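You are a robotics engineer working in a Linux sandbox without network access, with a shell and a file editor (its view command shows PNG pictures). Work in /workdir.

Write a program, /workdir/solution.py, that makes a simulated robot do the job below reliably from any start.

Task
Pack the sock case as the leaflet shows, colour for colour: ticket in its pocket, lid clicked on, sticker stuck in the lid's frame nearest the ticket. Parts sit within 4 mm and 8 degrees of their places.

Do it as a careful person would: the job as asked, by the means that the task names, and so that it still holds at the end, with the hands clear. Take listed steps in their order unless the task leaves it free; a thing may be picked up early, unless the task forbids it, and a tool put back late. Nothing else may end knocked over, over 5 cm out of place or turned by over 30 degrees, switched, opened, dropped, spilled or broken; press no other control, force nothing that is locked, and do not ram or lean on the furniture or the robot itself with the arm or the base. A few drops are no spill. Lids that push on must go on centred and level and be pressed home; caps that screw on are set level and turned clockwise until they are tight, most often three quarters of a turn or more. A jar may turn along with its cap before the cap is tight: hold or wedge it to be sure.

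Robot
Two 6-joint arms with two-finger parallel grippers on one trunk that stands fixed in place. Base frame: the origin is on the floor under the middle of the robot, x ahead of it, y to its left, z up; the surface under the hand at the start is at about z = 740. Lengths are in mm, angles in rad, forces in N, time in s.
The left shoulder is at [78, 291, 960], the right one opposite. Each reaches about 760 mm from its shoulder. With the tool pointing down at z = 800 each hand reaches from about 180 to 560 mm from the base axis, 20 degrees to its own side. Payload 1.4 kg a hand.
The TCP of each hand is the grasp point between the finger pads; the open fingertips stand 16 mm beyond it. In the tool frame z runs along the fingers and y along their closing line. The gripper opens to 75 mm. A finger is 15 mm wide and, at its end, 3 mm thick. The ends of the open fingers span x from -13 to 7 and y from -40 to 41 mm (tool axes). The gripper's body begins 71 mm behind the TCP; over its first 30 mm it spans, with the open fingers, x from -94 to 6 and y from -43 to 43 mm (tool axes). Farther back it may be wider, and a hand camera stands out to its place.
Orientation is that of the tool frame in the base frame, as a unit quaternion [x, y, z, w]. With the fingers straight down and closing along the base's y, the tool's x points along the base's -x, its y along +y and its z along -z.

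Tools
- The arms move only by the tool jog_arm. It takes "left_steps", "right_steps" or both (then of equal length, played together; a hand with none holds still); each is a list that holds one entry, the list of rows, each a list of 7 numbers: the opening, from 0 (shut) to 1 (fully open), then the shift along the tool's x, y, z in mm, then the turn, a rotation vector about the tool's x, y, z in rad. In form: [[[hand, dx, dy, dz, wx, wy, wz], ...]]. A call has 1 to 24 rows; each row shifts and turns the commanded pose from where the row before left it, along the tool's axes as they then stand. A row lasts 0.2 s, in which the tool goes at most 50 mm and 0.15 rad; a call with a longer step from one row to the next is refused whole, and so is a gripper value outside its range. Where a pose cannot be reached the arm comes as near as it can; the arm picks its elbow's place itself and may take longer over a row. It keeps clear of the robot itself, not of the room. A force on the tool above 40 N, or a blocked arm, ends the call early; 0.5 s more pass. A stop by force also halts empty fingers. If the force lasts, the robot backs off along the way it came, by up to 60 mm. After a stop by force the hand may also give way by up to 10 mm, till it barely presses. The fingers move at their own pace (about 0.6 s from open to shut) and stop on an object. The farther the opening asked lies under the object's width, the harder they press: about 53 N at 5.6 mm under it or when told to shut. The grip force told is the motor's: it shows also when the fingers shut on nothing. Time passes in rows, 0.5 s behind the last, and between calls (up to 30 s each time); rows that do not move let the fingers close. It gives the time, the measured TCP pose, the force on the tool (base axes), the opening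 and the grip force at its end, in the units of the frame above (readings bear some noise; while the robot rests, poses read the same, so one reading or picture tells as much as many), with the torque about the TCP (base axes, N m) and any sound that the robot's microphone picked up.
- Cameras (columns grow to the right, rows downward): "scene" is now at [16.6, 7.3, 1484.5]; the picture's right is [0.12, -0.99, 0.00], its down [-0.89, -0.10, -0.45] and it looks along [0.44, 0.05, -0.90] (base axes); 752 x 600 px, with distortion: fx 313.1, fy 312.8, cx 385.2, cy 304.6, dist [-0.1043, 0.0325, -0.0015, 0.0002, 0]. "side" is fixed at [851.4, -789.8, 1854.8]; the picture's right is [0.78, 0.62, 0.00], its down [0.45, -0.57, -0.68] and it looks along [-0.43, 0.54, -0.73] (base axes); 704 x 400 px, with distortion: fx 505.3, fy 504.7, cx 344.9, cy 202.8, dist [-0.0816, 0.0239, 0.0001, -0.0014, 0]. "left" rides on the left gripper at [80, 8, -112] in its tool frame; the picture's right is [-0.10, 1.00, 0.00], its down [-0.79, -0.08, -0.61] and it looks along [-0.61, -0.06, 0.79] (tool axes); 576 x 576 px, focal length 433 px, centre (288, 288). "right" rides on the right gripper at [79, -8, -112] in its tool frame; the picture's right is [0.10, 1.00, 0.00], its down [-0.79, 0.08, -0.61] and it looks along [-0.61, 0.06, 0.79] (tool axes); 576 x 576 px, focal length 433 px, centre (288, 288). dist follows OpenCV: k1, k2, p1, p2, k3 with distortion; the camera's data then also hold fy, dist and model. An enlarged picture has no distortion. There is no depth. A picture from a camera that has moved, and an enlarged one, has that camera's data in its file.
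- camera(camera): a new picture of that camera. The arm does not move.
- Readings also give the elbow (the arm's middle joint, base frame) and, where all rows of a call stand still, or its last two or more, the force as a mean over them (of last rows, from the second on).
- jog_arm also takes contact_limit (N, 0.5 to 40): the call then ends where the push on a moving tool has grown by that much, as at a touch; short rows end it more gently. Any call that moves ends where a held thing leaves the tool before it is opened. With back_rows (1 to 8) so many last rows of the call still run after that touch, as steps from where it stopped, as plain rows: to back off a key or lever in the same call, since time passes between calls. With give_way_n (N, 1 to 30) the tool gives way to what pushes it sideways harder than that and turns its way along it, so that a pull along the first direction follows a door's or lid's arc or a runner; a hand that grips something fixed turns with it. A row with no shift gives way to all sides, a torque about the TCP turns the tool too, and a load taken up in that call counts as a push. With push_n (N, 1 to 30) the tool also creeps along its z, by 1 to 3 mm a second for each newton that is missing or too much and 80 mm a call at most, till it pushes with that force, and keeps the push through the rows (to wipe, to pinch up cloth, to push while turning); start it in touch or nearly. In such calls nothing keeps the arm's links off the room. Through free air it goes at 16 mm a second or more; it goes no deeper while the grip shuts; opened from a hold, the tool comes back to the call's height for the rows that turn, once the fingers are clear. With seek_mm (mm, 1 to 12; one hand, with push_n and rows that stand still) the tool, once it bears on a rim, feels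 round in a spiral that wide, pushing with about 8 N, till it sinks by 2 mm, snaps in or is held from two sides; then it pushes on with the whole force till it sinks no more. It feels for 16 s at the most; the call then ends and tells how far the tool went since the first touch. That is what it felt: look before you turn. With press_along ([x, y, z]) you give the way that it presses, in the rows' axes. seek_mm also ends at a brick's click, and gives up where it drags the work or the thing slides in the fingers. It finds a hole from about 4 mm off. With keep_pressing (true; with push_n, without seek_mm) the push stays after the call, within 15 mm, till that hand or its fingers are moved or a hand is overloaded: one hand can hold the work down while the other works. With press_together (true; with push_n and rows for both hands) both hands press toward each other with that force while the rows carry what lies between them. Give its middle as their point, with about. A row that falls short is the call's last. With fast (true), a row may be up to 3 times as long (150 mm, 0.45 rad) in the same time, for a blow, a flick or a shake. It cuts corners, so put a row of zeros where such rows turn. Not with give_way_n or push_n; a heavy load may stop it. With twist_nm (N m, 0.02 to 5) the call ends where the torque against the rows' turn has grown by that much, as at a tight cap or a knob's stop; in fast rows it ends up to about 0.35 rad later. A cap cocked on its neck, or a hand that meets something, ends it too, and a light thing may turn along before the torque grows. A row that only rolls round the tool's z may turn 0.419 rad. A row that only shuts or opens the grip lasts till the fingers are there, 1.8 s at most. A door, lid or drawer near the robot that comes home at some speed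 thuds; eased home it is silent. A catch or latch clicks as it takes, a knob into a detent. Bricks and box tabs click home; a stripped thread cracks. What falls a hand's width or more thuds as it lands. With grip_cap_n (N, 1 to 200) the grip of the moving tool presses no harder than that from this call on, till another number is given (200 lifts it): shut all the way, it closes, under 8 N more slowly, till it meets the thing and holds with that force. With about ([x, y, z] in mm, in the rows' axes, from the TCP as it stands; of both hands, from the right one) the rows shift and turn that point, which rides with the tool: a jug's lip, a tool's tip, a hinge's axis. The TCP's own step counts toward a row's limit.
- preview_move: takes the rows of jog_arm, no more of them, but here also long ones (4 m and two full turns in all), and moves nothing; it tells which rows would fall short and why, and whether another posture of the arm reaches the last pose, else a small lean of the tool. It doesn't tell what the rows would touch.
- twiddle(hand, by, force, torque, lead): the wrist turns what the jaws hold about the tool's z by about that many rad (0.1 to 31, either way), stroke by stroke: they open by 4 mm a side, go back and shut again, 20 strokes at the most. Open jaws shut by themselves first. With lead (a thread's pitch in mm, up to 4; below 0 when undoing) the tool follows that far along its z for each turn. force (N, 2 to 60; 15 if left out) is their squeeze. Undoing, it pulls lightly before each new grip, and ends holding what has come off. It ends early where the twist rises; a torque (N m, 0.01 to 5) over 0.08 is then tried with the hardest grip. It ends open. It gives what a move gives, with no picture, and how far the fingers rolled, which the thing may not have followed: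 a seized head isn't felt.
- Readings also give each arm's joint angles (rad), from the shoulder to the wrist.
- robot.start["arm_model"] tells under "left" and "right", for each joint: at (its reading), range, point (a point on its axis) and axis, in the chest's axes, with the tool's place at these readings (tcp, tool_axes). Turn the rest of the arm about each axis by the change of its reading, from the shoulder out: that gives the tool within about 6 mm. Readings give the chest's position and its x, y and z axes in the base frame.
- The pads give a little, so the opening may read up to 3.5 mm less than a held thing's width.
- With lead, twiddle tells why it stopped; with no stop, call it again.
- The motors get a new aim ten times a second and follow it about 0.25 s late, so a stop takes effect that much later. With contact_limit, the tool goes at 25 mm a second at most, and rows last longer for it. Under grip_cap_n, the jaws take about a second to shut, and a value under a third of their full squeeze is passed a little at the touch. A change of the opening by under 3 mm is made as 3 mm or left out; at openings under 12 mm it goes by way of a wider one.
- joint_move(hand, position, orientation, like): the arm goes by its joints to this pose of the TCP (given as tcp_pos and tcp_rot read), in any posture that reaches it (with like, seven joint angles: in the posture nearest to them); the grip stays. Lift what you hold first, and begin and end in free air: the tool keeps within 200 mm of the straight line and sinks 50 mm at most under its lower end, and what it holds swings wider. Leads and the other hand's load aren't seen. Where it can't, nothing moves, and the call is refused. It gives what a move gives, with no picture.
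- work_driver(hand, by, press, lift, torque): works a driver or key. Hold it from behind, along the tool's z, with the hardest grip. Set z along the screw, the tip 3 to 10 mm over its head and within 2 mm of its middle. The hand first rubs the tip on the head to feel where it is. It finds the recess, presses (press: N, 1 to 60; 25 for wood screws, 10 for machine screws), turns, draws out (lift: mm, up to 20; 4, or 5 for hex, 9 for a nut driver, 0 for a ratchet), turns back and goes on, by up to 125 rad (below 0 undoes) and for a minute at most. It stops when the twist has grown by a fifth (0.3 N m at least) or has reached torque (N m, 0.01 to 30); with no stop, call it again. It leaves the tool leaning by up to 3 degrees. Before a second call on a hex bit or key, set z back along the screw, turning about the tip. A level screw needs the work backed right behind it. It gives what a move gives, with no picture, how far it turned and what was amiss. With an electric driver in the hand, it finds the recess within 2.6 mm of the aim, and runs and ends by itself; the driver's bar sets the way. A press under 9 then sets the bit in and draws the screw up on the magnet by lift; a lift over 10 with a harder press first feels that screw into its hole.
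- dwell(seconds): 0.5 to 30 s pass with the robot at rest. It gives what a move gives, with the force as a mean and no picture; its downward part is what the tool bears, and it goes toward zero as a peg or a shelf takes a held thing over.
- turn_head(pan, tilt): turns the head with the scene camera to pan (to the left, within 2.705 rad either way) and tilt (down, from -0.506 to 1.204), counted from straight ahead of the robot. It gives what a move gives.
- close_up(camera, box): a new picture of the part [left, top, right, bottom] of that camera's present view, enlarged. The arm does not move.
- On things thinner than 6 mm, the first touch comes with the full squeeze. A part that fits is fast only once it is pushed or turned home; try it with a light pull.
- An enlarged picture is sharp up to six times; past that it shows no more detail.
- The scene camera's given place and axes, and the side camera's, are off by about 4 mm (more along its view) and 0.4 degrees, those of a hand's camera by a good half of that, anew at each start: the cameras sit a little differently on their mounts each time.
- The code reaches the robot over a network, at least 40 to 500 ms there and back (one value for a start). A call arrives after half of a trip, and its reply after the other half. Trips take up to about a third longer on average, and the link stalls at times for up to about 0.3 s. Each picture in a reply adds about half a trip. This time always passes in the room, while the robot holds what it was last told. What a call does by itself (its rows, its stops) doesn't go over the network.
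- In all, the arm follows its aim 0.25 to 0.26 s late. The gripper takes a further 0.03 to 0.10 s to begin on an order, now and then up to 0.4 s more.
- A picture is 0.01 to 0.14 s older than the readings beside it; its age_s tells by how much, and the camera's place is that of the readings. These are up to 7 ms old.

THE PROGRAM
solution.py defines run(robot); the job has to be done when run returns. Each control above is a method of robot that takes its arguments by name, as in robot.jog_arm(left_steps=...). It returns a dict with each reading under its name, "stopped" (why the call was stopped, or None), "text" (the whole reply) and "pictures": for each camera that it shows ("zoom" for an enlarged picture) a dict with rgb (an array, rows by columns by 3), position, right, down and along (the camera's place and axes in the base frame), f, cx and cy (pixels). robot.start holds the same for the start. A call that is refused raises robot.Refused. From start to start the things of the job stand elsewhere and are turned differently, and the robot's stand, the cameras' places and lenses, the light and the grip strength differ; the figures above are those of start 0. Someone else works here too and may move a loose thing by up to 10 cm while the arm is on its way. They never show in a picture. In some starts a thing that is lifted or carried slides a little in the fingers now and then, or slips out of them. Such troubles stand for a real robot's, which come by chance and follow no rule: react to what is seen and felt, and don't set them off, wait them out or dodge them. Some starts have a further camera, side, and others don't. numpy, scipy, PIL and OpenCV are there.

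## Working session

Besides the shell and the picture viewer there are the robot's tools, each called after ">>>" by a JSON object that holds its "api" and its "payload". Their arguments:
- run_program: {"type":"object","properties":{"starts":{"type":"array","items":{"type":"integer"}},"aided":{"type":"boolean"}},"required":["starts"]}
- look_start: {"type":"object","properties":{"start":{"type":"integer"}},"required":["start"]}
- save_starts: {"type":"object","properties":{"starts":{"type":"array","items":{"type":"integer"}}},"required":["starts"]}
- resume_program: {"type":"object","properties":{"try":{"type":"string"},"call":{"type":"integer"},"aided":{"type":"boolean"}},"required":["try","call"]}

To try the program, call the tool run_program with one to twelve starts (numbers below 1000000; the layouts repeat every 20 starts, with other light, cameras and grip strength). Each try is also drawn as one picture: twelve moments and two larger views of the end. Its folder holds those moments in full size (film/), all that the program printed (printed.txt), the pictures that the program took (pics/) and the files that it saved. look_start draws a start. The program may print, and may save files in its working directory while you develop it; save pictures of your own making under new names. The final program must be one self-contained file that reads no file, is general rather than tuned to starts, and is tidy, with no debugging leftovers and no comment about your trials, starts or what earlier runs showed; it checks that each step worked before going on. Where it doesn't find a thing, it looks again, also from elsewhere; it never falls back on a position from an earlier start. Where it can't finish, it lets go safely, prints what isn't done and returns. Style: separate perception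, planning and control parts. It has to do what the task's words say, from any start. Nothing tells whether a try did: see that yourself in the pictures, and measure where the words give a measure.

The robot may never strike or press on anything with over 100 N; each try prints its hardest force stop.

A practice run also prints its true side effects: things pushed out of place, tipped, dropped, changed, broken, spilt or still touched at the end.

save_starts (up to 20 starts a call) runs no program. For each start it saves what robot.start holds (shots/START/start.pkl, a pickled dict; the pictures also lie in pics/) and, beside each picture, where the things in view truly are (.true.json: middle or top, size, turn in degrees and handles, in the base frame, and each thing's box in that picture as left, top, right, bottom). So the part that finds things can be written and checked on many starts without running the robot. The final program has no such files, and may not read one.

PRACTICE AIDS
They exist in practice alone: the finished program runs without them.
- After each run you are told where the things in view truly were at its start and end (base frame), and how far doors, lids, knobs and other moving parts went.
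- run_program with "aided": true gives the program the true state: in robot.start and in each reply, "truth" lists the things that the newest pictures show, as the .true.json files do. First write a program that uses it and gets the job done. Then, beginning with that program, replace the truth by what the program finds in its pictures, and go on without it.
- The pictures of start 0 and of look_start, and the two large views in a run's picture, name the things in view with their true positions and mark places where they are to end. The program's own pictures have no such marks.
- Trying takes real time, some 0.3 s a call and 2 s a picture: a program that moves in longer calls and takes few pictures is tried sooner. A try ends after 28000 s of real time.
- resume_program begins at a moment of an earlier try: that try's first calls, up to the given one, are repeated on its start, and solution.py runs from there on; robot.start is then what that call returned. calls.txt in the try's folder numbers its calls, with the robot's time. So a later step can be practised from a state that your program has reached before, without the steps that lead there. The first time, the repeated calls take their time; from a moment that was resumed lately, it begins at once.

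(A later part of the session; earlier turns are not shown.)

```bash
cd /workdir; cat src/d_shapes.py src/e_rolls.py src/f_calibration.py
```

```text
# ---------------------------------------------------------------------------------------------
# The things of the job. Each frame stands on the thing's underside, in its middle; the case's
# x points from the ticket pocket to the back wall, and a card's x is its normal.
# ---------------------------------------------------------------------------------------------

TABLE, MAT = 740.0, 749.0
CASE_INNER, CASE_OUTER, CASE_FLANGE = (86.05, 114.9), (88.8, 117.85), (95.15, 124.15)
CASE_FLOOR, CASE_RIM, FLANGE_TOP, FLANGE_FOOT = 3.0, 47.5, 36.7, 35.3
POCKET_FRONT, POCKET_HALF, POCKET_TOP = -110.95, 31.15, 25.5
SLOT_X, SLOT_HALF = (-107.7, -103.9), 27.3
POCKET = shift(np.mean(SLOT_X), 0, CASE_FLOOR)


def side_edge(axis, sign, half, z, falling, trim=8.0, step=5.0):
    """The edge along one side of a level rectangle."""
    out, along = np.eye(3)[axis] * sign, np.eye(3)[1 - axis] * half[1 - axis]
    middle = out * half[axis] + Z * z
    return edge(middle - along, middle + along, out * falling, step, trim)


def silhouette(axis, sign, eye, candidates):
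    """Of stacked rectangles (half sizes, height), the one that outlines this side."""
    return max(candidates, key=lambda c: (c[0][axis] - sign * eye[axis]) / max(eye[2] - c[1], 1))


def case_edges(eye):
    layers = [(CASE_OUTER, CASE_RIM), (CASE_FLANGE, FLANGE_TOP), (CASE_FLANGE, FLANGE_FOOT),
              (CASE_OUTER, 0.0)]
    edges = []
    for axis, sign in itertools.product((0, 1), (1, -1)):
        outline = side_edge(axis, sign, *silhouette(axis, sign, eye, layers), 1)
        if (axis, sign) == (0, -1):
            outline = outline[np.abs(outline[:, 1]) > POCKET_HALF + 8]
        edges += [outline, side_edge(axis, sign, CASE_INNER, CASE_RIM, -1, step=8.0)]
    if (eye[0] + CASE_FLANGE[0]) * (FLANGE_TOP - POCKET_TOP) < 6 * (eye[2] - FLANGE_TOP):
        for x, falling in zip(SLOT_X, (X, -X)):
            edges.append(edge((x, -SLOT_HALF, POCKET_TOP), (x, SLOT_HALF, POCKET_TOP), falling, 5, 3))
        for y in (-POCKET_HALF, POCKET_HALF):
            edges.append(edge((-102, y, POCKET_TOP), (POCKET_FRONT, y, POCKET_TOP), Y * np.sign(y), 2, 1.5))
    if eye[0] > POCKET_FRONT:
        edges.append(edge((POCKET_FRONT, -POCKET_HALF, POCKET_TOP),
                          (POCKET_FRONT, POCKET_HALF, POCKET_TOP), -X, 5, 3))
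    return np.vstack(edges)


CASE = Shape(case_edges, whiteness, 0.04)


def moved_edges(edges, T):
    R = T[:3, :3].T
    return np.hstack([apply(T, edges[:, :3]), edges[:, 3:6] @ R, edges[:, 6:9] @ R])


def box_outline(eye, low, high, step=4.0, trim=1.5):
    """The edges of a box that part a face seen from the eye from one that isn't."""
    bounds, edges = np.array([low, high], float), []
    for (a, b), i, j in itertools.product(((0, 1), (0, 2), (1, 2)), (0, 1), (0, 1)):
        seen_a, seen_b = ((eye[k] - bounds[n, k]) * (2 * n - 1) > 0 for k, n in ((a, i), (b, j)))
        if seen_a != seen_b:
            ends = bounds.copy()
            ends[:, a], ends[:, b] = bounds[i, a], bounds[j, b]
            out = np.eye(3)[a] * (2 * i - 1) + np.eye(3)[b] * (2 * j - 1)
            edges.append(edge(*ends, out, step, min(trim, np.abs(ends[1] - ends[0]).max() / 4)))
    return np.vstack(edges)


class Card:
    """A divider or the ticket: its size, its slot in the rack and how it shows in pictures."""

    def __init__(self, name, length, height, slot, insets, depth, racked, held):
        self.name, self.length, self.height, self.slot = name, length, height, slot
        self.in_rack = shift(slot, 0, RACK_FLOOR)
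        self.insets, self.depth = insets, depth
        self.low, self.high = np.array([-1, -length / 2, 0]), np.array([1, length / 2, height])
        self.racked = Shape(self.racked_edges, racked, 0.04)
        self.held = Shape(lambda eye: box_outline(eye, self.low, self.high, 2.0), held, 0.04)
        self.top = Shape(self.top_edges, held, 0.04)

    def top_edges(self, eye):
        outline = box_outline(eye, self.low, self.high, 3.0)
        return outline[outline[:, 2] > self.height - 15]

    def corners(self):
        return np.array(list(itertools.product(*zip(self.low, self.high))))

    def racked_edges(self, eye):
        outline = box_outline(eye, self.low, self.high, 3.0)
        clear = (np.abs(outline[:, 1]) > RACK_HALF[1] + 8) | (outline[:, 2] > RACK_TOP - RACK_FLOOR)
        top = [edge((x, self.low[1], self.height), (x, self.high[1], self.height), X * x, 7, 2)
               for x in (-1, 1)]
        return np.vstack([outline[clear & (outline[:, 2] < self.height)]] + top)


RACK_HALF, RACK_TOP, RACK_FLOOR = (72.5, 60.0), 17.0, 4.0
LONG_DIVIDERS = [Card("long divider", 228.0, 42.0, x, (30, 42), 17, tan, warmth) for x in (62.5, 37.5)]
SHORT_DIVIDERS = [Card("short divider", 169.0, 42.0, x, (28,), 17, tan, warmth) for x in (12.5, -12.5, -37.5)]
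TICKET = Card("ticket", 52.0, 66.0, -62.5, (24,), 14, whiteness, whiteness)


def rack_shape(cards):
    """The rack with these dividers in it."""
    def edges(eye):
        parts = [moved_edges(card.racked_edges(apply(inverse(card.in_rack), eye)), card.in_rack)
                 for card in cards]
        base = box_outline(eye, (-RACK_HALF[0], -RACK_HALF[1], 0), (*RACK_HALF, RACK_TOP))
        return np.vstack(parts + [base[base[:, 0] > max([c.slot + 25 for c in cards] + [-99])],
                                  base[base[:, 0] < min([c.slot - 20 for c in cards] + [-99])]])
    return Shape(edges, tan, 0.04)


LID_HALF, LID_TOP, LID_SEAT = (92.3, 121.3), 39.5, FLANGE_TOP
FRAME_X, FRAME_HALF, FRAME_LINE = 52.0, (27.2, 42.2), 0.8
HANDLE_HALF, HANDLE_HEIGHT = (6.0, 44.5), 19.5


def lid_edges(eye):
    edges = []
    for x, axis, sign, falling in itertools.product((-FRAME_X, FRAME_X), (0, 1), (1, -1), (1, -1)):
        line = side_edge(axis, sign, np.add(FRAME_HALF, falling * FRAME_LINE), LID_TOP, falling, 4)
        edges.append(moved_edges(line, shift(x)))
    return np.vstack(edges)


def handle_edges(eye):
    return box_outline(eye, (-HANDLE_HALF[0], -HANDLE_HALF[1], LID_TOP),
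                       (*HANDLE_HALF, LID_TOP + HANDLE_HEIGHT - 1), trim=3)


LID = Shape(lid_edges, blueness, 0.03)
HANDLE = Shape(handle_edges, blueness, 0.06)

STICKER_HALF, BLOCK_HALF, BLOCK_TOP = (22.0, 35.0), (28.8, 44.4), 50.0
STICKER_ON_BLOCK = shift(-17, 37.5, BLOCK_TOP + 0.5)
STICKER = Shape(lambda eye: np.vstack([side_edge(axis, sign, STICKER_HALF, 0, 1, 2, 2.5) for axis, sign
                                       in itertools.product((0, 1), (1, -1))]), whiteness, 0.1)
BLOCK = Shape(lambda eye: box_outline(eye, (-BLOCK_HALF[0], -BLOCK_HALF[1], 0),
                                      (*BLOCK_HALF, BLOCK_TOP - 0.5), trim=4), warmth, 0.1)


def finger_corners(gap, sign):
    """One finger's outline in the tool frame: the pad's far side, then the back from the tip."""
    corners = np.array([(-32.3, 0, -20), (-16.4, 0, 4), (-5.4, 0, 16), (5.8, 0, 16),
                        (5.8, 2.7, 16), (5.8, 7.2, -10), (6.7, 16.3, -35)])
    return (corners + Y * (gap / 2 + 0.75)) * [1, sign, 1]


def finger_shape(gap):
    edges = []
    for sign in (1, -1):
        corners = finger_corners(gap, sign)
        ways = (sign * Y, sign * Y, sign * Y, -Z, -sign * Y, -sign * Y)
        edges += [edge(a, b, way, 2.5, 0.8) for a, b, way in zip(corners, corners[1:], ways)]
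    return Shape(lambda eye: np.vstack(edges), brightness, 0.08)


def cover_gripper(view, hand, gap):
    """Masks the fingers and the gripper's body in the picture of the hand at this pose."""
    for sign in (1, -1):
        corners = finger_corners(gap, sign)
        root = [(-70, sign * gap / 2, -70), (8, sign * (gap / 2 + 36), -70)]
        view.cover(apply(hand, np.vstack([corners[:-1], root[0], corners[-2] - 50 * Z])), 7)
        view.cover(apply(hand, np.vstack([corners[-2:], root])), 7)
    view.cover(apply(hand, [(x, y, z) for x, z in ((14, -66), (-60, -95)) for y in (-90, 90)]))


# ---------------------------------------------------------------------------------------------
# Rolls. A roll's frame lies in its middle; seen from its top, its groove winds out to the left.
# ---------------------------------------------------------------------------------------------

ROLL_RADIUS, ROLL_HALF = 23.5, 33.0
GROOVE_PITCH, GROOVE_START, GROOVE_TOP = 5.55, 6.4, 30.5
FLAP_ANGLE, BEVEL, BAND_HALF = 1.38, (1.3, 2.5), 6.5
HUES = {"blue": (-0.27, -0.08, 0.34), "red": (0.54, -0.29, -0.24), "teal": (-0.49, 0.23, 0.26),
        "yellow": (0.40, 0.22, -0.62), "grey": (0.0, 0.0, 0.0)}


class Roll:
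    def __init__(self, colour, T):
        self.colour, self.T = colour, T

    @property
    def upright(self):
        return self.T[2, 2] > 0.9


def roll_outline(T):
    angles = np.linspace(0, 2 * np.pi, 12, endpoint=False)
    return apply(T, [(ROLL_RADIUS * np.cos(a), ROLL_RADIUS * np.sin(a), z)
                     for a in angles for z in (-ROLL_HALF, ROLL_HALF)])


def ring_edges(radius, z, angles, outward, upward):
    out = np.c_[np.cos(angles), np.sin(angles), 0 * angles]
    return np.c_[out * np.reshape(radius, (-1, 1)) + Z * z, np.cross(Z, out), outward * out + upward * Z]


def cloth_radius(angles):
    return ROLL_RADIUS + 0.3 - GROOVE_PITCH * ((FLAP_ANGLE - angles) % (2 * np.pi)) / (2 * np.pi)


def roll_edges(eye):
    """The far rim of a roll's top, and on its near side the band's edges and the lower rim."""
    toward, away = np.arctan2(eye[1], eye[0]), np.hypot(eye[0], eye[1])
    half = np.arccos(min(ROLL_RADIUS / away, 1))
    steep = np.arctan2(away, eye[2] - ROLL_HALF) < np.arctan2(*BEVEL)
    inset, drop = (0, BEVEL[1]) if steep else (BEVEL[0], 0)
    near = toward + np.linspace(-0.8, 0.8, 25) * half
    far = toward + np.pi + np.linspace(-1, 1, 31) * (np.pi - half)
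    side = np.abs(np.sin(far - toward)) ** 4
    top = ring_edges(cloth_radius(far) - inset * (1 - side), 0, far, 1, 0)
    top[:, 2] = ROLL_HALF - drop * (1 - side) - BEVEL[1] * side
    return np.vstack([top, ring_edges(cloth_radius(near) - inset, drop - ROLL_HALF, near, 1, 0)]
                     + [ring_edges(ROLL_RADIUS, up * BAND_HALF, near, 0, -up) for up in (1, -1)])


def roll_shape(view, T):
    """A roll's shape, told from all else by the colour that the picture has at its place."""
    toward = apply(inverse(T), view.eye) * (1, 1, 0)
    side = lattice((-4, 0, 4), (-4, 0, 4), (16, 19, 22)) + 20 * toward / np.linalg.norm(toward)
    cloth = np.median(np.log(view.sample(view.rgb, apply(T, side)) + 8.0), axis=0)

    def likeness(rgb):
        off = np.log(rgb + 8) - cloth.astype(np.float32)
        light = off.mean(-1)
        hue = cv2.GaussianBlur(off - light[..., None], (0, 0), 0.7)
        return -np.linalg.norm(hue, axis=-1) - 0.2 * np.abs(light)

    return Shape(roll_edges, likeness, 0.04)


def plan_pixels(view, T, half, step):
    """A grid on the x-y plane of a pose: its points in that frame and their pixels."""
    xs, ys = (np.arange(-h, h + step / 2, step) for h in half)
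    grid = np.stack([*np.meshgrid(xs, ys, indexing="ij"), np.zeros((len(xs), len(ys)))], -1)
    return grid, view.project(apply(T, grid))


def find_spirals(view, T, half, sense=1, least=0.3, step=0.7):
    """Spirals of one sense on the x-y plane of a pose, as (strength, pose), the clearest first."""
    grid, uv = plan_pixels(view, T, np.add(half, 20), step)
    image, shown = read_pixels(view.feature(brightness), uv), view.shows(uv)
    detail = image - cv2.GaussianBlur(image, (0, 0), 2 / step)
    detail = shown * detail / np.sqrt(cv2.GaussianBlur(detail ** 2, (0, 0), 2 / step) + 0.01 ** 2)
    x, y = np.mgrid[-27:28, -27:28] * step
    r = np.hypot(x, y)
    ring = (r > 4) & (r < 18.5)
    wave = ring * np.exp(1j * (2 * np.pi * (r - GROOVE_START) / GROOVE_PITCH - sense * np.arctan2(y, x)))
    response = -fftconvolve(detail, wave[::-1, ::-1], "same") * np.sqrt(2) / ring.sum()
    strength = np.abs(response)
    peaks = np.argwhere((strength == ndimage.maximum_filter(strength, int(50 / step))) & (strength > least))
    found = [(strength[i, j], T @ level(*grid[i, j], -sense * np.angle(response[i, j]))) for i, j in peaks]
    return sorted(found, key=lambda spiral: -spiral[0])


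def roll_colour(view, top, white):
    """The colour's name of the roll whose end lies at this pose."""
    grid, uv = plan_pixels(view, top, (46, 46), 1.0)
    radius, pixels = np.linalg.norm(grid, axis=-1), read_pixels(view.rgb, uv) + 8.0
    shade = np.log(np.percentile(pixels[radius < 17], 65, axis=0) / (white + 8))
    name = min(HUES, key=lambda name: np.linalg.norm(shade - shade.mean() - HUES[name]))
    if name != "grey":
        return name
    around = np.log(np.median(pixels[(radius > 34) & (radius < 46)]) / (white.mean() + 8))
    return "white" if shade.mean() - around / 2 > -0.45 else "black"


def case_white(view, case):
    """The colour that the case's rim has in the picture."""
    half = np.add(CASE_INNER, CASE_OUTER) / 2
    rim = np.vstack([side_edge(axis, sign, half, CASE_RIM, 1)[:, :3]
                     for axis, sign in itertools.product((0, 1), (1, -1))])
    uv = view.project(apply(case, rim))
    return np.percentile(read_pixels(view.rgb, uv)[view.shows(uv)], 70, axis=0)


class Calibration:
    """Where a hand truly is at given joint readings, learnt from its camera's views of the case."""

    OFFSETS = np.array([1.0, 1.5, 1.5, 3.0, 3.0, 3.0]) * DEG
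    SAG = np.array([0.6, 0.6, 0.6, 0.6]) * DEG
    STAND = np.array([5.0, 5.0, 3.0, 0.3 * DEG, 0.3 * DEG, 0.3 * DEG])
    MOUNT = np.array([0.4, 0.4, 0.4, 0.3 * DEG, 0.3 * DEG, 0.3 * DEG])
    SCATTER = np.array([0.6, 0.6, 0.6, 0.2 * DEG, 0.2 * DEG, 0.2 * DEG])
    SIGMA = np.r_[OFFSETS, SAG, STAND, MOUNT]

    def __init__(self, kinematics):
        self.kinematics = kinematics
        self.x = np.zeros(len(self.SIGMA))
        self.root = np.eye(len(self.SIGMA))
        self.seen = []

    @property
    def offsets(self):
        return self.x[:6] * self.OFFSETS

    def hand(self, q, x=None):
        offsets, sag, stand, mount = np.split((self.x if x is None else x) * self.SIGMA, (6, 10, 16))
        levers = -self.kinematics.jacobian(q, (-44, 0, -100))[..., 2, :] / (1, 400, 300, 140, 70, 1)
        T = self.kinematics.forward(q + offsets + np.r_[0, sag, 0] * levers)
        base = pose(p=self.kinematics.base)
        return displaced(base, stand) @ inverse(base) @ T @ pose(rot(mount[3:]), mount[:3])

    def joints(self, T):
        """The joint readings at which the hand is truly at T."""
        aim = self.kinematics.solve(T)
        q = aim - self.offsets
        for _ in range(3):
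            q = q + aim - self.kinematics.solve(self.hand(q))
        return q

    def doubt(self, q):
        """Square root of the covariance of the hand's twist."""
        T = self.hand(q)
        slope = np.stack([difference(T, self.hand(q, self.x + 0.01 * column)) * 100
                          for column in self.root.T], 1)
        return np.linalg.cholesky(slope @ slope.T + np.diag(self.SCATTER ** 2))

    def learn(self, q, T, cov):
        self.seen.append((q, T, np.linalg.inv(np.linalg.cholesky(cov + np.diag(self.SCATTER ** 2)))))
        result = least_squares(lambda x: np.concatenate(
            [x] + [weight @ difference(T, self.hand(q, x)) for q, T, weight in self.seen]), self.x)
        self.x = result.x
        self.root = np.linalg.cholesky(np.linalg.inv(result.jac.T @ result.jac))


def corrected_eye(view, seen):
    """The pose that puts the scene camera's case level on the mat, and the correction for it."""
    ray = seen[:3, 3] - view.eye
    case = level(*(view.eye + ray * (MAT - view.eye[2]) / ray[2]), heading(seen))
    return case, case @ inverse(seen)
```

```bash
cd /workdir; cat src/g_planning.py src/h_control.py
```

```text
# =============================================================================================
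# Planning
# =============================================================================================


def lattice(xs, ys, zs):
    return np.array(list(itertools.product(xs, ys, zs)), float)


GRIPPER_BODY = np.vstack([
    lattice((-94, -69, -44, -19, 6), (-43, -21, 0, 21, 43), (-71, -101)),
    lattice((-76, -44, -12), (-32, 0, 32), (-130, -165, -200)),
    lattice((30, 60), (-25, 0, 25), (-112,)),
    [(x, y, z) for x, z in ((97, -99), (111, -117), (77, -143)) for y in (-30, 0, 30)]])
FINGERTIP = np.array([-1.5, 0.0, 13.0])
CARD_GAP, RIM_GAP, HANDLE_GAP, STICKER_GAP, ROLL_GAPS = 16.0, 20.0, 34.0, 50.0, (68.0, 58.0)
CARD_WIDTHS, HANDLE_WIDTHS, ROLL_WIDTHS = (0.45, 4), (9, 20), (34, 53)
ROLL_GRIP, LID_LIFTS = 12.0, (85, 45)


def finger_points(gap):
    upper = np.array([(7.3, 26, -52), (8, 36, -70), (-30, 18, -70), (-50, 0, -45)]) + Y * gap / 2
    return np.vstack([finger_corners(gap, 1), finger_corners(gap, -1), upper, upper * [1, -1, 1]])


class Obstacle:
    """A box on a pose, which a radius widens and rounds in plan; fingers may enter a hollow one."""

    def __init__(self, T, half, height, radius=0.0, hollow=False):
        self.T, self.half, self.height = T, np.array(half, float), height
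        self.radius, self.hollow = radius, hollow

    def distance(self, points):
        local = apply(inverse(self.T), points)
        dx, dy = np.abs(local[..., 0]) - self.half[0], np.abs(local[..., 1]) - self.half[1]
        plan = (np.hypot(np.maximum(dx, 0), np.maximum(dy, 0)) + np.minimum(np.maximum(dx, dy), 0)
                - self.radius)
        up = np.abs(local[..., 2] - self.height / 2) - self.height / 2
        return np.hypot(np.maximum(plan, 0), np.maximum(up, 0)) + np.minimum(np.maximum(plan, up), 0)


ROBOT_BODY = [Obstacle(shift(0, 0, 600), (164, 400), 262), Obstacle(shift(0, 0, 850), (60, 50), 700)] + [
    Obstacle(shift(60, y, 850), (0, 0), 150, 45) for y in (-300, 300)]
MAT_TOP = Obstacle(shift(0, 0, 0), (2000, 2000), MAT)


def clearance(poses, points, obstacles, enough=25.0):
    """For each hand pose, the least distance of these tool points from the obstacles."""
    least = np.full(len(poses), enough)
    placed = points @ np.swapaxes(poses[:, :3, :3], 1, 2) + poses[:, None, :3, 3]
    middle, size = placed.mean(1), np.linalg.norm(points - points.mean(0), axis=1).max()
    for obstacle in obstacles:
        near = obstacle.distance(middle) < size + enough
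        least[near] = np.minimum(least[near], obstacle.distance(placed[near]).min(1, initial=enough))
    return least


def merit(arm, poses, gap, obstacles, lifts=(0,)):
    """How well an arm takes each hand pose and those straight over it: 1 is easy, 0 is just so."""
    lifted = np.array([raised(poses, lift) for lift in lifts])
    flat, fingers = lifted.reshape(-1, 4, 4), finger_points(gap)
    merits = arm.room(flat) / 0.25 - 1
    near = np.flatnonzero(merits > -1.4)
    q = arm.calibration.joints(flat[near])
    merits[near] = np.min([
        (arm.kinematics.room(q) - 0.04) / 0.25,
        (clearance(arm.kinematics.forward(q), np.vstack([GRIPPER_BODY, fingers]), ROBOT_BODY) - 1) / 12,
        (clearance(flat[near], GRIPPER_BODY, obstacles + [MAT_TOP]) - 3) / 15,
        clearance(flat[near], fingers, [o for o in obstacles if not o.hollow]) / 9], 0)
    return np.minimum(merits, 1).reshape(lifted.shape[:-2]).min(0)


def raised(T, height):
    return shift(z=height) @ T


class Move:
    """A way to take a thing from one place to another: the hand's poses at both ends."""

    def __init__(self, score, merit, arm, pick, place):
        self.score, self.merit, self.arm, self.pick, self.place = score, merit, arm, pick, place


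def plan_move(arms, picks, places, costs, gaps, lifts, obstacles):
    """The best move, where picks[g] and places[g] hold the hand's possible poses with grasp g."""
    moves = []
    for rank, arm in enumerate(arms):
        ends = []
        for poses, gap, lift in zip((picks, places), gaps, lifts):
            merits = merit(arm, np.asarray(poses), gap, obstacles, (0, lift))
            twist = np.abs(arm.kinematics.solve(np.asarray(poses))[..., 4:]).sum(-1)
            scores = np.where(merits > 0, merits - 0.12 * twist, merits - 9)
            ends.append((scores.max(1), scores.argmax(1), merits))
        (first, i, pick_merits), (second, j, place_merits) = ends
        scores = np.minimum(first, second) + 0.2 * (first + second) - costs - 0.4 * rank
        g = int(scores.argmax())
        moves.append(Move(scores[g], min(pick_merits[g, i[g]], place_merits[g, j[g]]), arm,
                          picks[g][i[g]], places[g][j[g]]))
    return max(moves, key=lambda move: move.score)


def plan_view(arm, target, yaw, distance, obstacles, lowest=880.0):
    """A hand pose, near the given yaw and distance, whose camera looks at the target."""
    sight = np.array([-0.5, 0.0, 0.866])
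    poses, costs = [], []
    for swing, pitch, farther in itertools.product((0, -15, 15, -30, 30, -50, 50), range(-20, 41, 5),
                                                   (0, -30, 40, 80, 130)):
        T = tool(yaw + swing * DEG, pitch * DEG)
        T[:3, 3] = target - T[:3, :3] @ (sight * (distance + farther) + arm.mount[:3, 3])
        poses.append(T)
        costs.append(abs(swing) / 60 + abs(pitch - 10) / 100 + abs(farther) / 200)
    poses = np.array(poses)
    merits = merit(arm, poses, arm.gap, obstacles)
    scores = np.where((merits > 0) & (poses[:, 2, 3] >= lowest), merits - costs, -np.inf)
    return poses[scores.argmax()] if np.isfinite(scores.max()) else None


def top_grasp(top, yaw, pitch, depth):
    """The hand over a point of a thing's top, its fingers' lowest corner that far under it."""
    T = tool(yaw, pitch) @ pose(p=-FINGERTIP)
    return pose(p=top - Z * (depth + apply(T, finger_corners(0, 1)[1:4])[:, 2].min())) @ T


def plan_ridge(arms, holds, depth, source, targets, gap, lifts, obstacles):
    """A move of a thing held across a ridge along its y; holds are (point of the top, end, cost).

    The hand's camera looks along the ridge toward that end.
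    """
    picks, places, costs = [], [], []
    for (top, end, cost), pitch in itertools.product(holds, range(-25, 51, 5)):
        grasp = top_grasp(np.array(top, float), -end * np.pi / 2, pitch * DEG, depth)
        picks.append([source @ grasp])
        places.append([target @ grasp for target in targets])
        costs.append(cost + abs(pitch - 8) / 100)
    return plan_move(arms, picks, places, np.array(costs), (gap, gap), lifts, obstacles)


def either_way(T):
    return [T, T @ turn(Z * np.pi)]


def plan_card(arms, card, source, targets, obstacles):
    """A card is held near the end that the camera looks at."""
    holds = [((0, end * (card.length / 2 - inset), card.height), end, abs(inset - card.insets[0]) / 100)
             for end in (1, -1) for inset in card.insets]
    return plan_ridge(arms, holds, card.depth, source, targets, CARD_GAP, (50, 60), obstacles)


def plan_lid(arms, source, targets, lifts, obstacles):
    holds = [((0, along, LID_TOP + HANDLE_HEIGHT), end, abs(along) / 60)
             for end in (1, -1) for along in (0, -15, 15)]
    return plan_ridge(arms, holds, 15, source, targets, HANDLE_GAP, lifts, obstacles)


def plan_case_slide(arms, case, vector, obstacles):
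    """The case is slid by the rim of a side wall."""
    source = case @ turn(Z * np.pi / 2)
    holds = [((side * (CASE_INNER[1] + CASE_OUTER[1]) / 2, along, CASE_RIM), end, abs(along) / 100)
             for side in (1, -1) for end in (1, -1) for along in (0, 30, 55)]
    return plan_ridge(arms, holds, 8, source, [pose(p=vector) @ source], RIM_GAP, (30, 30), obstacles)


def plan_rack_slide(arms, rack, card, vector, obstacles):
    """The rack is slid by the middle of a divider that stands in it."""
    source = rack @ card.in_rack
    holds = [((0, 0, card.height), end, 0) for end in (1, -1)]
    return plan_ridge(arms, holds, 22, source, [pose(p=vector) @ source], CARD_GAP, (40, 40), obstacles)


def scooping(sticker, tilt, y, z, gap):
    """The hand, tilted from level, with its lower fingertip at y and z of the sticker's frame."""
    sideways = pose(np.array([-X, -Z, -Y]).T)
    return sticker @ shift(0, y, z) @ turn(X * tilt) @ sideways @ shift(0, -gap / 2, -16)


def plan_roll(arms, source, targets, obstacles):
    """A standing roll is held round its top, at one pitch from start to end."""
    pitches = np.arange(-30, 56, 5)
    grasps = np.array([[top_grasp(Z * ROLL_HALF, yaw * DEG, pitch * DEG, 20) for yaw in range(0, 360, 15)]
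                       for pitch in pitches])
    places = np.concatenate([pose(p=target) @ grasps for target in targets], 1)
    return plan_move(arms, pose(p=source) @ grasps, places, np.abs(pitches - 5) / 100,
                     ROLL_GAPS, (60, 75), obstacles)


def roll_obstacle(T, hollow=False):
    if T[2, 2] ** 2 > 0.8:
        return Obstacle(pose(p=T[:3, 3] - Z * ROLL_HALF), (0, 0), 2 * ROLL_HALF, ROLL_RADIUS, hollow)
    lying = level(*(T[:3, 3] - Z * ROLL_RADIUS), np.arctan2(T[1, 2], T[0, 2]))
    return Obstacle(lying, (ROLL_HALF, ROLL_RADIUS), 2 * ROLL_RADIUS, 0, hollow)
# =============================================================================================
# Control
# =============================================================================================


class Trouble(Exception):
    """A step didn't go as it should."""


def reading(reply, side):
    return pose(Rotation.from_quat(reply[side + "_tcp_rot"]).as_matrix(), reply[side + "_tcp_pos"])


class Trail:
    """How far each joint stays behind its command: a bias that goes with posture, and friction."""

    FRICTION = np.array([5.5, 22.0, 14.0, 13.0, 12.0, 12.0]) * 1e-3

    def __init__(self):
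        self.x = np.c_[np.zeros(6), self.FRICTION]
        self.cov = np.tile(np.diag([0.008, 0.002]) ** 2, (6, 1, 1))

    def expected(self, way):
        return self.x[:, 0] + way * self.x[:, 1]

    def learn(self, way, trail, sliding, travelled):
        """One step of a Kalman filter, for the joints that were sliding their way."""
        self.cov[:, 0, 0] += 0.002 ** 2 + 0.012 ** 2 * travelled
        H = np.c_[np.ones(6), way]
        PH = np.einsum("nij,nj->ni", self.cov, H)
        gain = PH * (sliding / ((H * PH).sum(1) + 0.002 ** 2))[:, None]
        self.x += gain * (trail - self.expected(way))[:, None]
        self.cov -= gain[:, :, None] * PH[:, None]
        self.x = np.clip(self.x, [-0.045, 0.003], np.c_[np.full(6, 0.045), 1.6 * self.FRICTION])


class Arm:
    """One arm, moved in true poses; its joints' friction is met by commanding past each aim."""

    STIFFNESS = np.array([55.0, 55.0, 55.0, 11.0, 11.0, 10.0]) * 1e3
    FULL_GAP = 75.0

    def __init__(self, robot, side):
        self.robot, self.side = robot, side
        self.kinematics = Kinematics(robot.start["arm_model"][side])
        self.calibration = Calibration(self.kinematics)
        self.command = reading(robot.start, side)
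        self.given_mount = inverse(self.command) @ View(robot.start["pictures"][side]).T
        self.mount = self.given_mount
        self.opening = 1.0
        self.trail = Trail()
        self.way = np.zeros(6)
        self.note(robot.start)

    def note(self, reply):
        self.q = self.kinematics.solve(reading(reply, self.side))
        self.angles = list(reply[self.side + "_joint angles"])
        self.gap = reply[self.side + "_finger_gap"]
        self.force = np.array(reply[self.side + "_ft_force"])
        self.text = reply.get("text", "")
        self.time = reply["time_s"]  #D

    def holds(self):
        return self.opening == 0 and self.gap > 0.4

    @property
    def pose(self):
        return self.calibration.hand(self.q)

    def room(self, poses):
        return self.kinematics.room(self.kinematics.solve(poses) - self.calibration.offsets)

    def look(self, box=None):
        """A picture from the hand's camera, posed where that truly is, the gripper masked."""
        if box is None:
            view = View(self.robot.camera(camera=self.side)["pictures"][self.side])
            self.q = self.kinematics.solve(view.reported @ inverse(self.given_mount))
        else:
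            view = View(self.robot.close_up(camera=self.side, box=box)["pictures"]["zoom"])
        view.T = (self.pose @ self.mount @ inverse(self.given_mount)
                  @ inverse(self.kinematics.forward(self.q)) @ view.reported)
        cover_gripper(view, self.pose, self.gap)
        return view

    def doubt(self, point):
        """Square root of the covariance of the error with which a thing at this point is seen."""
        return 1.3 * carry(point - self.pose[:3, 3]) @ self.calibration.doubt(self.q)

    def sight(self, view, shape, T, root, what, least=0.5, **options):
        """Finds a thing near the pose at which it is expected; root is that pose's own doubt."""
        fit = locate(view, shape, T, combined(self.doubt(T[:3, 3]), root), **options)
        print("   sight", what, round(fit.share, 2), fit.count, xyt(inverse(T) @ fit.T))  #D
        dump(what, view, (shape, fit.T))  #D
        if fit.share < least:
            raise Trouble(f"the {self.side} hand's camera doesn't show the {what} where it should be")
        return fit.T

    def jog(self, rows, **options):
        reply = self.robot.jog_arm(**{self.side + "_steps": [rows]}, **options)
        self.note(reply)
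        for line in self.text.split("\n"):  #D
            if not line.startswith(("left", "right", "time_s", "chest", "head", "stops so far")): print("   !", line[:300])  #D
        return reply

    def send(self, aims, gap=None, **options):
        """Commands these joint angles in turn, as rows; the fingers go evenly to the gap."""
        limits, rows = self.kinematics.limits, []
        first, last = self.opening, self.opening if gap is None else gap / self.FULL_GAP
        for k, q in enumerate(aims):
            self.opening = first + (last - first) * min((k + 1) / max(len(aims) - 2, 1), 1)
            aim = self.kinematics.forward(np.clip(q, limits[:, 0] + 0.02, limits[:, 1] - 0.02))
            twist = difference(self.command, aim)
            count = int(max(np.linalg.norm(twist[:3]) / 48, np.linalg.norm(twist[3:]) / 0.145)) + 1
            for _ in range(count):
                axes = self.command[:3, :3].T / count
                rows.append([self.opening, *(axes @ twist[:3]).tolist(), *(axes @ twist[3:]).tolist()])
                self.command = displaced(self.command, twist / count)
        for first in range(0, len(rows), 24):
            stopped = self.jog(rows[first:first + 24], **options)["stopped"]
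            if stopped:
                self.rest()
                raise Trouble(f"the {self.side} arm was stopped: {stopped}")

    def press(self, limit, point=(0, 0, 0), until=()):
        """Presses straight down, harder and harder, till a sound is heard or the force is reached."""
        start, heard = self.q.copy(), False
        slack = start + self.trail.expected(0)
        bend = -self.kinematics.jacobian(start, point)[2] / self.STIFFNESS
        for force in np.arange(6.0, 2 * limit, 3.0):
            self.send([slack + bend * (force - 1.5), slack + bend * force])
            print("   press", force, self.force, xyt(inverse(self.calibration.hand(start)) @ self.pose))  #D
            heard = any(sound in self.text for sound in until)
            if heard or np.linalg.norm(self.force) > limit:
                break
        self.way = np.zeros(6)
        self.send([slack + bend * force * share for share in (0.7, 0.4, 0.2, 0, 0)])
        return heard

    def relax(self):
        """Stays where it is and stops pressing on what it touches."""
        self.way = np.zeros(6)
        self.send([self.q + self.trail.expected(0)] * 2)

    def restate(self):
        """In free air, makes the arm's command the one that is reckoned with here."""
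        self.note(self.robot.joint_move(
            hand=self.side, position=self.command[:3, 3].tolist(), like=self.angles,
            orientation=Rotation.from_matrix(self.command[:3, :3]).as_quat().tolist()))

    def rest(self):
        """Takes the pose that the arm has come to as its command."""
        self.command, self.way = self.kinematics.forward(self.q), np.zeros(6)

    def follow(self, path, free=True, **options):
        """Follows joint angles; in free air it learns how far the joints trail their commands."""
        if min(self.kinematics.room(np.array(path))) < min(0.0, self.kinematics.room(self.q)):
            raise Trouble(f"the {self.side} arm can't reach there")
        last, run, aims = self.q.copy(), np.zeros(6), []
        for q in path:
            step = np.where(np.abs(q - last) > 0.0015, q - last, 0)
            run = np.where(step * self.way < 0, 0, run) + np.abs(step)
            self.way = np.where(step != 0, np.sign(step), self.way)
            last += step
            aims.append(q + self.trail.expected(self.way))
        travelled = np.abs(path[-1] - self.q).max()
        self.send(aims + aims[-1:] * 3, **options)
        if free:
            trail = self.kinematics.solve(self.command) - self.q
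            if np.abs(trail).max() > 0.09:
                print("   ASTRAY", np.round(trail * 1e3))  #D
                self.rest()
                self.restate()
                raise Trouble(f"the {self.side} arm didn't get where it was sent")
            self.trail.learn(self.way, trail, run > 0.015, travelled)

    def line(self, start, end, step):
        twist = difference(start, end)
        count = int(max(np.linalg.norm(twist[:3]) / step, np.linalg.norm(twist[3:]) * 250 / step)) + 1
        return [self.calibration.joints(displaced(start, twist * (k + 1) / count)) for k in range(count)]

    def move(self, *poses, step=20.0, **options):
        """Moves the hand in straight lines through these poses."""
        path = []
        for start, end in zip((self.pose,) + poses, poses):
            path += path[-1:] + self.line(start, end, step)
        self.follow(path, **options)

    def travel(self, T, height):
        """Takes the hand up to a height, round to over the pose and down to it."""
        start, end = (self.highest(P, max(height, P[2, 3])) for P in (self.pose, T))
        qa, qb = self.calibration.joints(start), self.calibration.joints(end)
        count = int(max(np.linalg.norm(difference(start, end)[:3]) / 30, np.abs(qb - qa).max() / 0.11)) + 1
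        path = self.line(self.pose, start, 20.0)
        path += path[-1:]
        for share in np.linspace(0, 1, count + 1)[1:]:
            q = qa + (qb - qa) * share
            P = self.calibration.hand(q)
            floor = start[2, 3] + (end[2, 3] - start[2, 3]) * share
            path.append(q if P[2, 3] >= floor else self.calibration.joints(self.highest(P, floor)))
        self.follow(path + path[-1:] + self.line(end, T, 20.0))

    def highest(self, T, height):
        """The pose straight over T that comes nearest to the height."""
        poses = np.array([raised(T, up) for up in np.linspace(0, height - T[2, 3], 20)])
        fits = self.room(poses) > min(0.06, self.room(T) - 0.001)
        return poses[np.flatnonzero(np.cumprod(fits))[-1]]

    def settle(self, T, within, point=(0, 0, 0), axes=np.eye(4), tries=10):
        """Creeps to a pose till a point of the hand is within (mm, degrees; along axes) of its aim."""
        weight = np.kron(np.eye(2), axes[:3, :3].T) / (np.array(within) * np.repeat((1, DEG), 3))[:, None]
        at = pose(p=point)
        trace = []  #D
        for attempt in range(tries + 1):
            error = weight @ difference(self.pose @ at, T @ at)
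            trace.append((np.round(error * within, 1), np.round(1e3 * (self.kinematics.solve(self.command) - self.q)), self.force))  #D
            if np.abs(error).max() < 1 or attempt == tries:
                if attempt >= 6: [print("        ", *t) for t in trace]  #D
                print("     settle", attempt, np.round(error * within, 1))  #D
                return np.abs(error).max() < 1
            J = weight @ self.kinematics.jacobian(self.q, point)
            active = np.ones(6, bool)
            for _ in range(2):
                A = J * active
                step = np.linalg.solve(A.T @ A + np.eye(6) / 0.012 ** 2, A.T @ error)
                active &= (step * self.way > 0) | (np.abs(step) > 0.0012)
            step = 0.85 * step * active
            self.way = np.where(active, np.sign(step), self.way)
            before = self.q
            resting = np.clip(self.kinematics.solve(self.command) - before,
                              self.trail.expected(-0.8), self.trail.expected(0.8))
            aim = before + step + np.where(active, self.trail.expected(self.way), resting)
            self.send([aim] * 3)
            stuck = self.way * (self.q - before) < 0.3 * np.abs(step) - 0.0005
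            self.trail.learn(self.way, aim - self.q + 0.002 * stuck * self.way, active, 0)

    def grip(self, gap, force=200.0):
        self.opening = min(gap / self.FULL_GAP, 1.0)
        self.jog([[self.opening, 0, 0, 0, 0, 0, 0]] * 3, grip_cap_n=force)


class SceneCamera:
    """Close-ups from the head's camera, posed where that truly is."""

    def __init__(self, robot):
        self.robot = robot
        self.whole = View(robot.start["pictures"]["scene"])
        self.correction, self.latest = np.eye(4), None

    def look(self, T, half, height=60.0):
        """A close-up of the box that stands on the pose."""
        corners = apply(inverse(self.correction) @ T,
                        lattice((-half[0], 0, half[0]), (-half[1], 0, half[1]), (0, height)))
        uv = np.clip(self.whole.project(corners), 0, self.whole.size)
        box = np.r_[uv.min(0), uv.max(0)].tolist()
        view = View(self.robot.close_up(camera="scene", box=box)["pictures"]["zoom"])
        view.T = self.correction @ view.reported
        self.latest = view
        return view
```

```bash
cd /workdir; cat src/j_bench.py; cat dev/resume.py dev/prep.py dev/log.sh dev/lib.py dev/mont.py dev/sub.py
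```

```text
# =============================================================================================
# The job
# =============================================================================================

TRAVEL_HEIGHT = 900.0
EASY = 0.15


def dump(name, view, *pairs):  #D
    im = view.rgb.copy()  #D
    for shape, T in pairs:  #D
        P, uv, n = project_edges(view, shape.seen_from(view, T), T); ok = view.shows(uv)  #D
        off = edge_offsets(view.feature(shape.feature), uv, n, 3, shape.contrast)  #D
        for u, o, s in zip(uv, off, ok):  #D
            if np.abs(u).max() < 3000: cv2.circle(im, (int((u[0]-.5)*16), int((u[1]-.5)*16)), 12, (0,0,255) if not s else (0,255,0) if abs(o) < 1 else (255,0,0), -1, cv2.LINE_AA, 4)  #D
    dump.n = getattr(dump, "n", 0) + 1  #D
    cv2.imwrite("d%03d_%s.png" % (dump.n, name), im[..., ::-1])  #D
    import pickle; maps, view._maps = view._maps, {}  #D
    pickle.dump((view.__dict__, [T for _, T in pairs]), open("d%03d_%s.pkl" % (dump.n, name), "wb")); view._maps = maps  #D
def xyt(T): return np.round(np.r_[T[:3, 3], rotvec(T[:3, :3]) / DEG], 1)  #D
np.set_printoptions(suppress=True, precision=2, linewidth=170)  #D


class Bench:
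    """The robot, what it knows of the things before it, and the looks that keep that true."""

    def __init__(self, robot):
        self.robot = robot
        self.left, self.right = self.arms = [Arm(robot, side) for side in ("left", "right")]
        self.scene = SceneCamera(robot)
        self.case = self.leaflet = self.rack = self.lid = self.block = self.white = None
        self.racked = LONG_DIVIDERS + SHORT_DIVIDERS
        self.loose, self.packed = [], []
        self.ticket_in = False

    def park(self, arm):
        side = np.sign(arm.kinematics.base[1])
        place = shift(270, side * 490, 980) @ tool(side * 45 * DEG)
        if np.abs(difference(arm.pose, place)[:3]).max() > 40:
            arm.travel(place, TRAVEL_HEIGHT)

    def stand_back(self):
        for arm in self.arms:
            self.park(arm)

    def obstacles(self, handled=None):
        """What the hands keep clear of; the fingers may go to the handled roll."""
        things = [Obstacle(self.case, CASE_FLANGE, CASE_RIM, hollow=True),
                  Obstacle(self.leaflet, (100, 280), 350)]
        things += [roll_obstacle(self.case @ cell) for cell in self.packed]
        things += [roll_obstacle(roll.T, roll is handled) for roll in self.loose]
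        if self.rack is not None:
            things.append(Obstacle(self.rack, (RACK_HALF[0], 114), 46, hollow=True))
        if self.lid is not None:
            things += [Obstacle(self.lid, LID_HALF, LID_TOP, hollow=True),
                       Obstacle(self.lid, HANDLE_HALF, LID_TOP + HANDLE_HEIGHT, hollow=True)]
        if self.block is not None:
            things.append(Obstacle(self.block @ shift(-4, 14), (34, 59), BLOCK_TOP, hollow=True))
        if self.ticket_in:
            things.append(Obstacle(self.case @ POCKET, (1, TICKET.length / 2), TICKET.height))
        return things

    def hand_views(self, target, distance=330.0):
        """Pictures of a place from each hand that is free and can look there."""
        for arm in self.arms:
            toward = np.arctan2(*(target - arm.kinematics.base)[1::-1])
            T = plan_view(arm, target, toward, distance, [] if self.case is None else self.obstacles())
            if T is not None and not arm.holds():
                arm.travel(T, TRAVEL_HEIGHT)
                view = arm.look()
                self.park(arm)
                yield view

    def find(self, what, shape, last, region, half, least=0.5, mark=None, slack=0.0):
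        """Finds a thing where it was last seen, else by its mark round the region, also by hand."""
        def inspect(view, T):
            fit = locate(view, shape, T, spread(4, 4, 6 * slack, slack / 2, slack / 2, 3), draws=2000)
            print("  find", what, xyt(fit.T), round(fit.share, 2))  #D
            dump(what, view, (shape, fit.T))  #D
            return fit

        if last is not None:
            fit = inspect(self.scene.look(last, np.add(half, 25)), last)
            if fit.share >= least:
                return fit.T
            region = last
        wide, root = self.scene.look(region, np.add(half, (200, 260))), spread(75, 90, yaw=11)
        for view in itertools.chain([wide], self.hand_views(region[:3, 3])):
            for x in search(view, mark or shape, region, root, draws=40000, first=9, keep=3):
                T = displaced(region, root @ x)
                fit = inspect(self.scene.look(T, np.add(half, 25)), T)
                if fit.share < least and view is not wide:
                    fit = inspect(view, T)
                if fit.share >= least:
                    return fit.T
        raise Trouble(f"the {what} isn't found")

    def find_case(self):
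        """Finds the case; the first time, it also tells the scene camera's error."""
        first = self.case is None
        seen = self.find("case", CASE, self.case, level(480, 0, MAT), (112, 125), 0.45, slack=float(first))
        if first:
            seen, self.scene.correction = corrected_eye(self.scene.latest, seen)
            self.scene.latest.T = self.scene.correction @ self.scene.latest.reported
            self.leaflet = seen @ shift(130, -200, TABLE - MAT) @ turn(Y * 25 * DEG) @ shift(100)
            self.white = case_white(self.scene.latest, seen)
        self.case = seen

    def find_rack(self):
        self.rack = self.find("rack", rack_shape(self.racked), self.rack, self.case @ shift(-150, -280),
                              (80, 115), 0.4)

    def find_lid(self):
        self.lid = self.find("lid", LID, self.lid, self.case @ shift(0, -280), LID_HALF, 0.6, HANDLE)

    def find_block(self):
        self.block = self.find("sticker's block", BLOCK, self.block, self.case @ shift(-150), (45, 75), 0.35)

    def find_rolls(self, view=None):
        """Finds the rolls that stand outside the case."""
        if view is None:
            self.loose = []
            view = self.scene.look(self.case @ shift(-50, 230), (280, 330))
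        tops = level(*self.case[:2, 3], MAT + ROLL_HALF + GROOVE_TOP) @ shift(-50, 200)
        for strength, top in find_spirals(view, tops, (330, 420), least=0.36):
            known = [roll.T for roll in self.loose] + [self.case @ cell for cell in self.packed]
            if all(np.linalg.norm((T - top)[:2, 3]) > 30 for T in known):
                self.loose.append(Roll(roll_colour(view, top, self.white), top @ shift(z=-GROOVE_TOP)))
        print("  rolls", [(r.colour, *np.round(r.T[:2, 3]).astype(int).tolist()) for r in self.loose])  #D

    def sight_case(self, arm, view, covered=(), least=0.35):
        """The case's pose as a hand's camera shows it, but for the bodies that cover it."""
        for points in list(covered) + [roll_outline(self.case @ cell) for cell in self.packed] + [
                roll_outline(roll.T) for roll in self.loose]:
            view.cover(points)
        return arm.sight(view, CASE, self.case, spread(1, 1, yaw=0.5), "case", least, draws=2500)

    def calibrate(self, arm):
        """Learns the arm's errors from views of the case, and its camera's from its fingers."""
        centre = apply(self.case, (0, 0, 30))
        toward = np.arctan2(*(centre - arm.kinematics.base)[1::-1])
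        square = heading(self.case)
        across = square - np.sign(arm.kinematics.base[1]) * np.pi / 2
        sights = []
        for yaw, distance in ((toward, 330), (square, 280), (across, 300), (toward, 240)):
            T = plan_view(arm, centre, yaw, distance, self.obstacles())
            if T is None:
                continue
            arm.travel(T, TRAVEL_HEIGHT)
            view = arm.look()
            fit = locate(view, CASE, self.case, arm.doubt(self.case[:3, 3]),
                         draws=4000 if sights else 20000, first=14 if sights else 25, keep=6)
            print("  cal", xyt(T)[:3], round(fit.share, 2), fit.count, np.round(difference(self.case, fit.T) * [1, 1, 1, 57, 57, 57], 1))  #D
            dump("cal", view, (CASE, fit.T))  #D
            if fit.share < 0.5:
                continue
            eye = self.case @ inverse(fit.T) @ view.T
            B = carry(arm.pose[:3, 3] - fit.T[:3, 3])
            sights.append((arm.q, eye, 4 * B @ fit.cov @ B.T, view))
            arm.calibration.learn(arm.q, eye @ inverse(arm.mount), sights[-1][2])
        if len(sights) < 2:
            raise Trouble(f"the {arm.side} hand's camera doesn't show the case")
        for *_, view in sights:
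            view.T, view.mask = arm.given_mount, np.zeros_like(view.mask)
        fingers = refine([sight[3] for sight in sights], finger_shape(arm.gap), np.eye(4),
                         spread(3, 3, 3), reaches=(16, 12, 8, 5, 3, 2, 2))
        print("  fingers", xyt(fingers.T)[:3], round(fingers.share, 2))  #D
        arm.mount = inverse(fingers.T) @ arm.given_mount
        arm.calibration = Calibration(arm.kinematics)
        for q, eye, cov, _ in sights:
            arm.calibration.learn(q, eye @ inverse(arm.mount), cov)
        print("  offsets", arm.calibration.offsets / DEG)  #D




class Proxy:
    def __init__(s, robot, start): s._r, s.start = robot, start
    def __getattr__(s, k): return getattr(s._r, k)
def run(robot):
    import pickle, json
    folder, first, only = json.load(open("/workdir/dev/resume.json"))
    bench = Bench(Proxy(robot, pickle.load(open(folder + "/start.pkl", "rb"))))
    arms, state, bench.scene.correction, slots, _ = pickle.load(open(folder + "/state%02d.pkl" % first, "rb"))
    pickle.dump(bench.robot.start, open("start.pkl", "wb"))
    for arm, (a, c, t) in zip(bench.arms, arms):
        arm.__dict__.update(a); arm.calibration.__dict__.update(c); arm.trail.__dict__.update(t)
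    bench.__dict__.update(state); bench.racked = [c for c in bench.racked if c.slot in slots]
    steps = leaflet_steps(bench)
    for index, step in enumerate(steps):
        if index < first or (only and index not in only): continue
        print("==", index, step.name, max(a.time for a in bench.arms))
        keep(bench, steps, index)
        if not perform(bench, step):
            print("NOT DONE", step.name)
            if bench.left.holds() or bench.right.holds(): return
import sys,glob,json,pickle,os,re,shutil
d=glob.glob('/workdir/runs/'+sys.argv[1]+('' if '_' in sys.argv[1] else '*'))[0]; i=int(sys.argv[2]); only=[int(x) for x in sys.argv[3:]]
json.dump([d,i,only],open('/workdir/dev/resume.json','w'))
if not os.path.exists(d+'/start.pkl'): shutil.copy('/workdir/shots/%s/start.pkl'%d.split('start')[-1],d)
os.system('/workdir/dev/build.sh resume.py')
t=pickle.load(open(d+'/state%02d.pkl'%i,'rb'))[-1]
L=open(d+'/calls.txt').read().split('\n'); k=[j for j,l in enumerate(L) if re.search(r'\b%s'%re.escape('%.1f'%t),l)]
print(d,t); [print(l[:100]) for j in k[-1:] for l in L[j-1:j+3]]
#!/bin/bash
# log.sh RUN [first step [last step]]
f=$(ls -d /workdir/runs/$1* | head -1); [ -d /workdir/runs/$1 ] && f=/workdir/runs/$1
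awk -v a=${2:-0} -v b=${3:-99} '/^== /{n=$2} n>=a && n<=b' $f/printed.txt | grep -v "^        " | sed 's/  */ /g; s/np.float64//g; s/array//g; s/\[ /[/g; s/ \]/]/g' | cut -c1-170
import glob,pickle,time,sys
exec(''.join(open(f).read() for f in sorted(glob.glob('/workdir/src/*.py'))))
from data import *
np.set_printoptions(suppress=True,precision=2,linewidth=170)
def overlay(view,shape,T,k=1,im=None):
    im=cv2.resize(view.rgb,None,fx=k,fy=k,interpolation=cv2.INTER_CUBIC) if im is None else im
    P,uv,n=project_edges(view,shape.seen_from(view,T),T); ok=view.shows(uv)
    off=edge_offsets(view.feature(shape.feature),uv,n,3,shape.contrast)
    for u,o,s in zip(uv,off,ok):
        if np.abs(u).max()<3000: cv2.circle(im,(int((u[0]*k-.5)*16),int((u[1]*k-.5)*16)),20,(0,0,255) if not s else (0,255,0) if abs(o)<1 else (255,0,0),-1,cv2.LINE_AA,4)
    return im
def xyt(T): return np.r_[T[:3,3],np.degrees(rotvec(T[:3,:3]))]
CAL=pickle.load(open('/workdir/dev/cal.pkl','rb'))
def sview(k,name,sc=None):
    v=View((sc or get(k)[2])[name]); v.T=CAL[k]['C']@v.T; return v
def planim(v,T,x0,x1,y0,y1,z,res=.25,gamma=.7,grid=10):
    xs=np.arange(x1,x0,-res)-res/2; ys=np.arange(y1,y0,-res)-res/2
    P=np.stack([*np.meshgrid(xs,ys,indexing='ij'),np.full((len(xs),len(ys)),z)],-1)
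    im=(255*(v.sample(v.rgb,apply(T,P))/255.)**gamma).astype(np.uint8)
    for x in np.arange(np.ceil(x0/grid)*grid,x1,grid):
        r=int((x1-x)/res); cv2.line(im,(0,r),(8,r),(0,255,255)); cv2.putText(im,'%d'%x,(9,r+4),0,.35,(0,255,255))
        for y in np.arange(np.ceil(y0/grid)*grid,y1,grid): cv2.circle(im,(int((y1-y)/res),r),1,(0,255,255),-1)
    for y in np.arange(np.ceil(y0/grid/2)*grid*2,y1,grid*2): cv2.putText(im,'%d'%y,(int((y1-y)/res)-10,10),0,.35,(0,255,255))
    return im
LAYOUT={0:(0,0),3:(0,0),5:(0,0),7:(0,0),16:(0,0),19:(0,0),4:(0,50),10:(0,50),6:(0,-50),2:(0,-100),8:(0,-100),9:(0,-100),1:(100,100),13:(100,100),18:(100,100),11:(-50,100),12:(-50,100),14:(-50,100),15:(-50,-100),17:(-50,50)}
class FakeRobot:
    def __init__(s,start): s.start=start
def arms_of(k):
    r=FakeRobot(get(k)[0]); out=[]
    for side in ('left','right'):
        a=Arm(r,side); c=CAL[k][side]; a.calibration.x,a.calibration.root=c[0],c[1]; out.append(a)
    return out
def load(pattern):
    f=sorted(glob.glob('/workdir/runs/'+pattern+'*.pkl'))[0]; d,Ts=pickle.load(open(f,'rb'))
    v=View.__new__(View); v.__dict__=d; return v,Ts[0]
import sys,cv2,numpy as np,glob
def mont(ims,cols,h=None):
    h=h or ims[0].shape[0]
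    ims=[cv2.resize(i,(int(i.shape[1]*h/i.shape[0]),h),interpolation=cv2.INTER_AREA if h<i.shape[0] else cv2.INTER_CUBIC) for i in ims]
    R=[np.hstack(ims[i:i+cols]) for i in range(0,len(ims),cols)]; w=max(r.shape[1] for r in R)
    return np.vstack([np.pad(r,((0,0),(0,w-r.shape[1]),(0,0))) for r in R])
if __name__=='__main__':
    d,cols,h=sys.argv[1],int(sys.argv[2]),int(sys.argv[3]); ims=[]
    d=glob.glob(f'/workdir/runs/{d}*')[0]
    for n in sys.argv[4:]:
        f=(glob.glob(f'{d}/pics/{int(n):03d}_*.png') if n.isdigit() else glob.glob(f'{d}/{n}'))[0]; im=cv2.imread(f); cv2.putText(im,n,(4,18),0,.6,(0,255,255),2); ims.append(im)
    cv2.imwrite('/workdir/view/a.png',mont(ims,cols,h))
def sub(f,a,b,n=1):
    f='/workdir/src/'+[x for x in __import__('os').listdir('/workdir/src') if x.startswith(f)][0]
    s=open(f).read(); assert s.count(a)>=1,(f,a); open(f,'w').write(s.replace(a,b) if n==0 else s.replace(a,b,n))
def between(f,a,b,new):
    f='/workdir/src/'+[x for x in __import__('os').listdir('/workdir/src') if x.startswith(f)][0]
    s=open(f).read(); i=s.index(a); j=len(s) if b is None else s.index(b,i); open(f,'w').write(s[:i]+new+s[j:])
```

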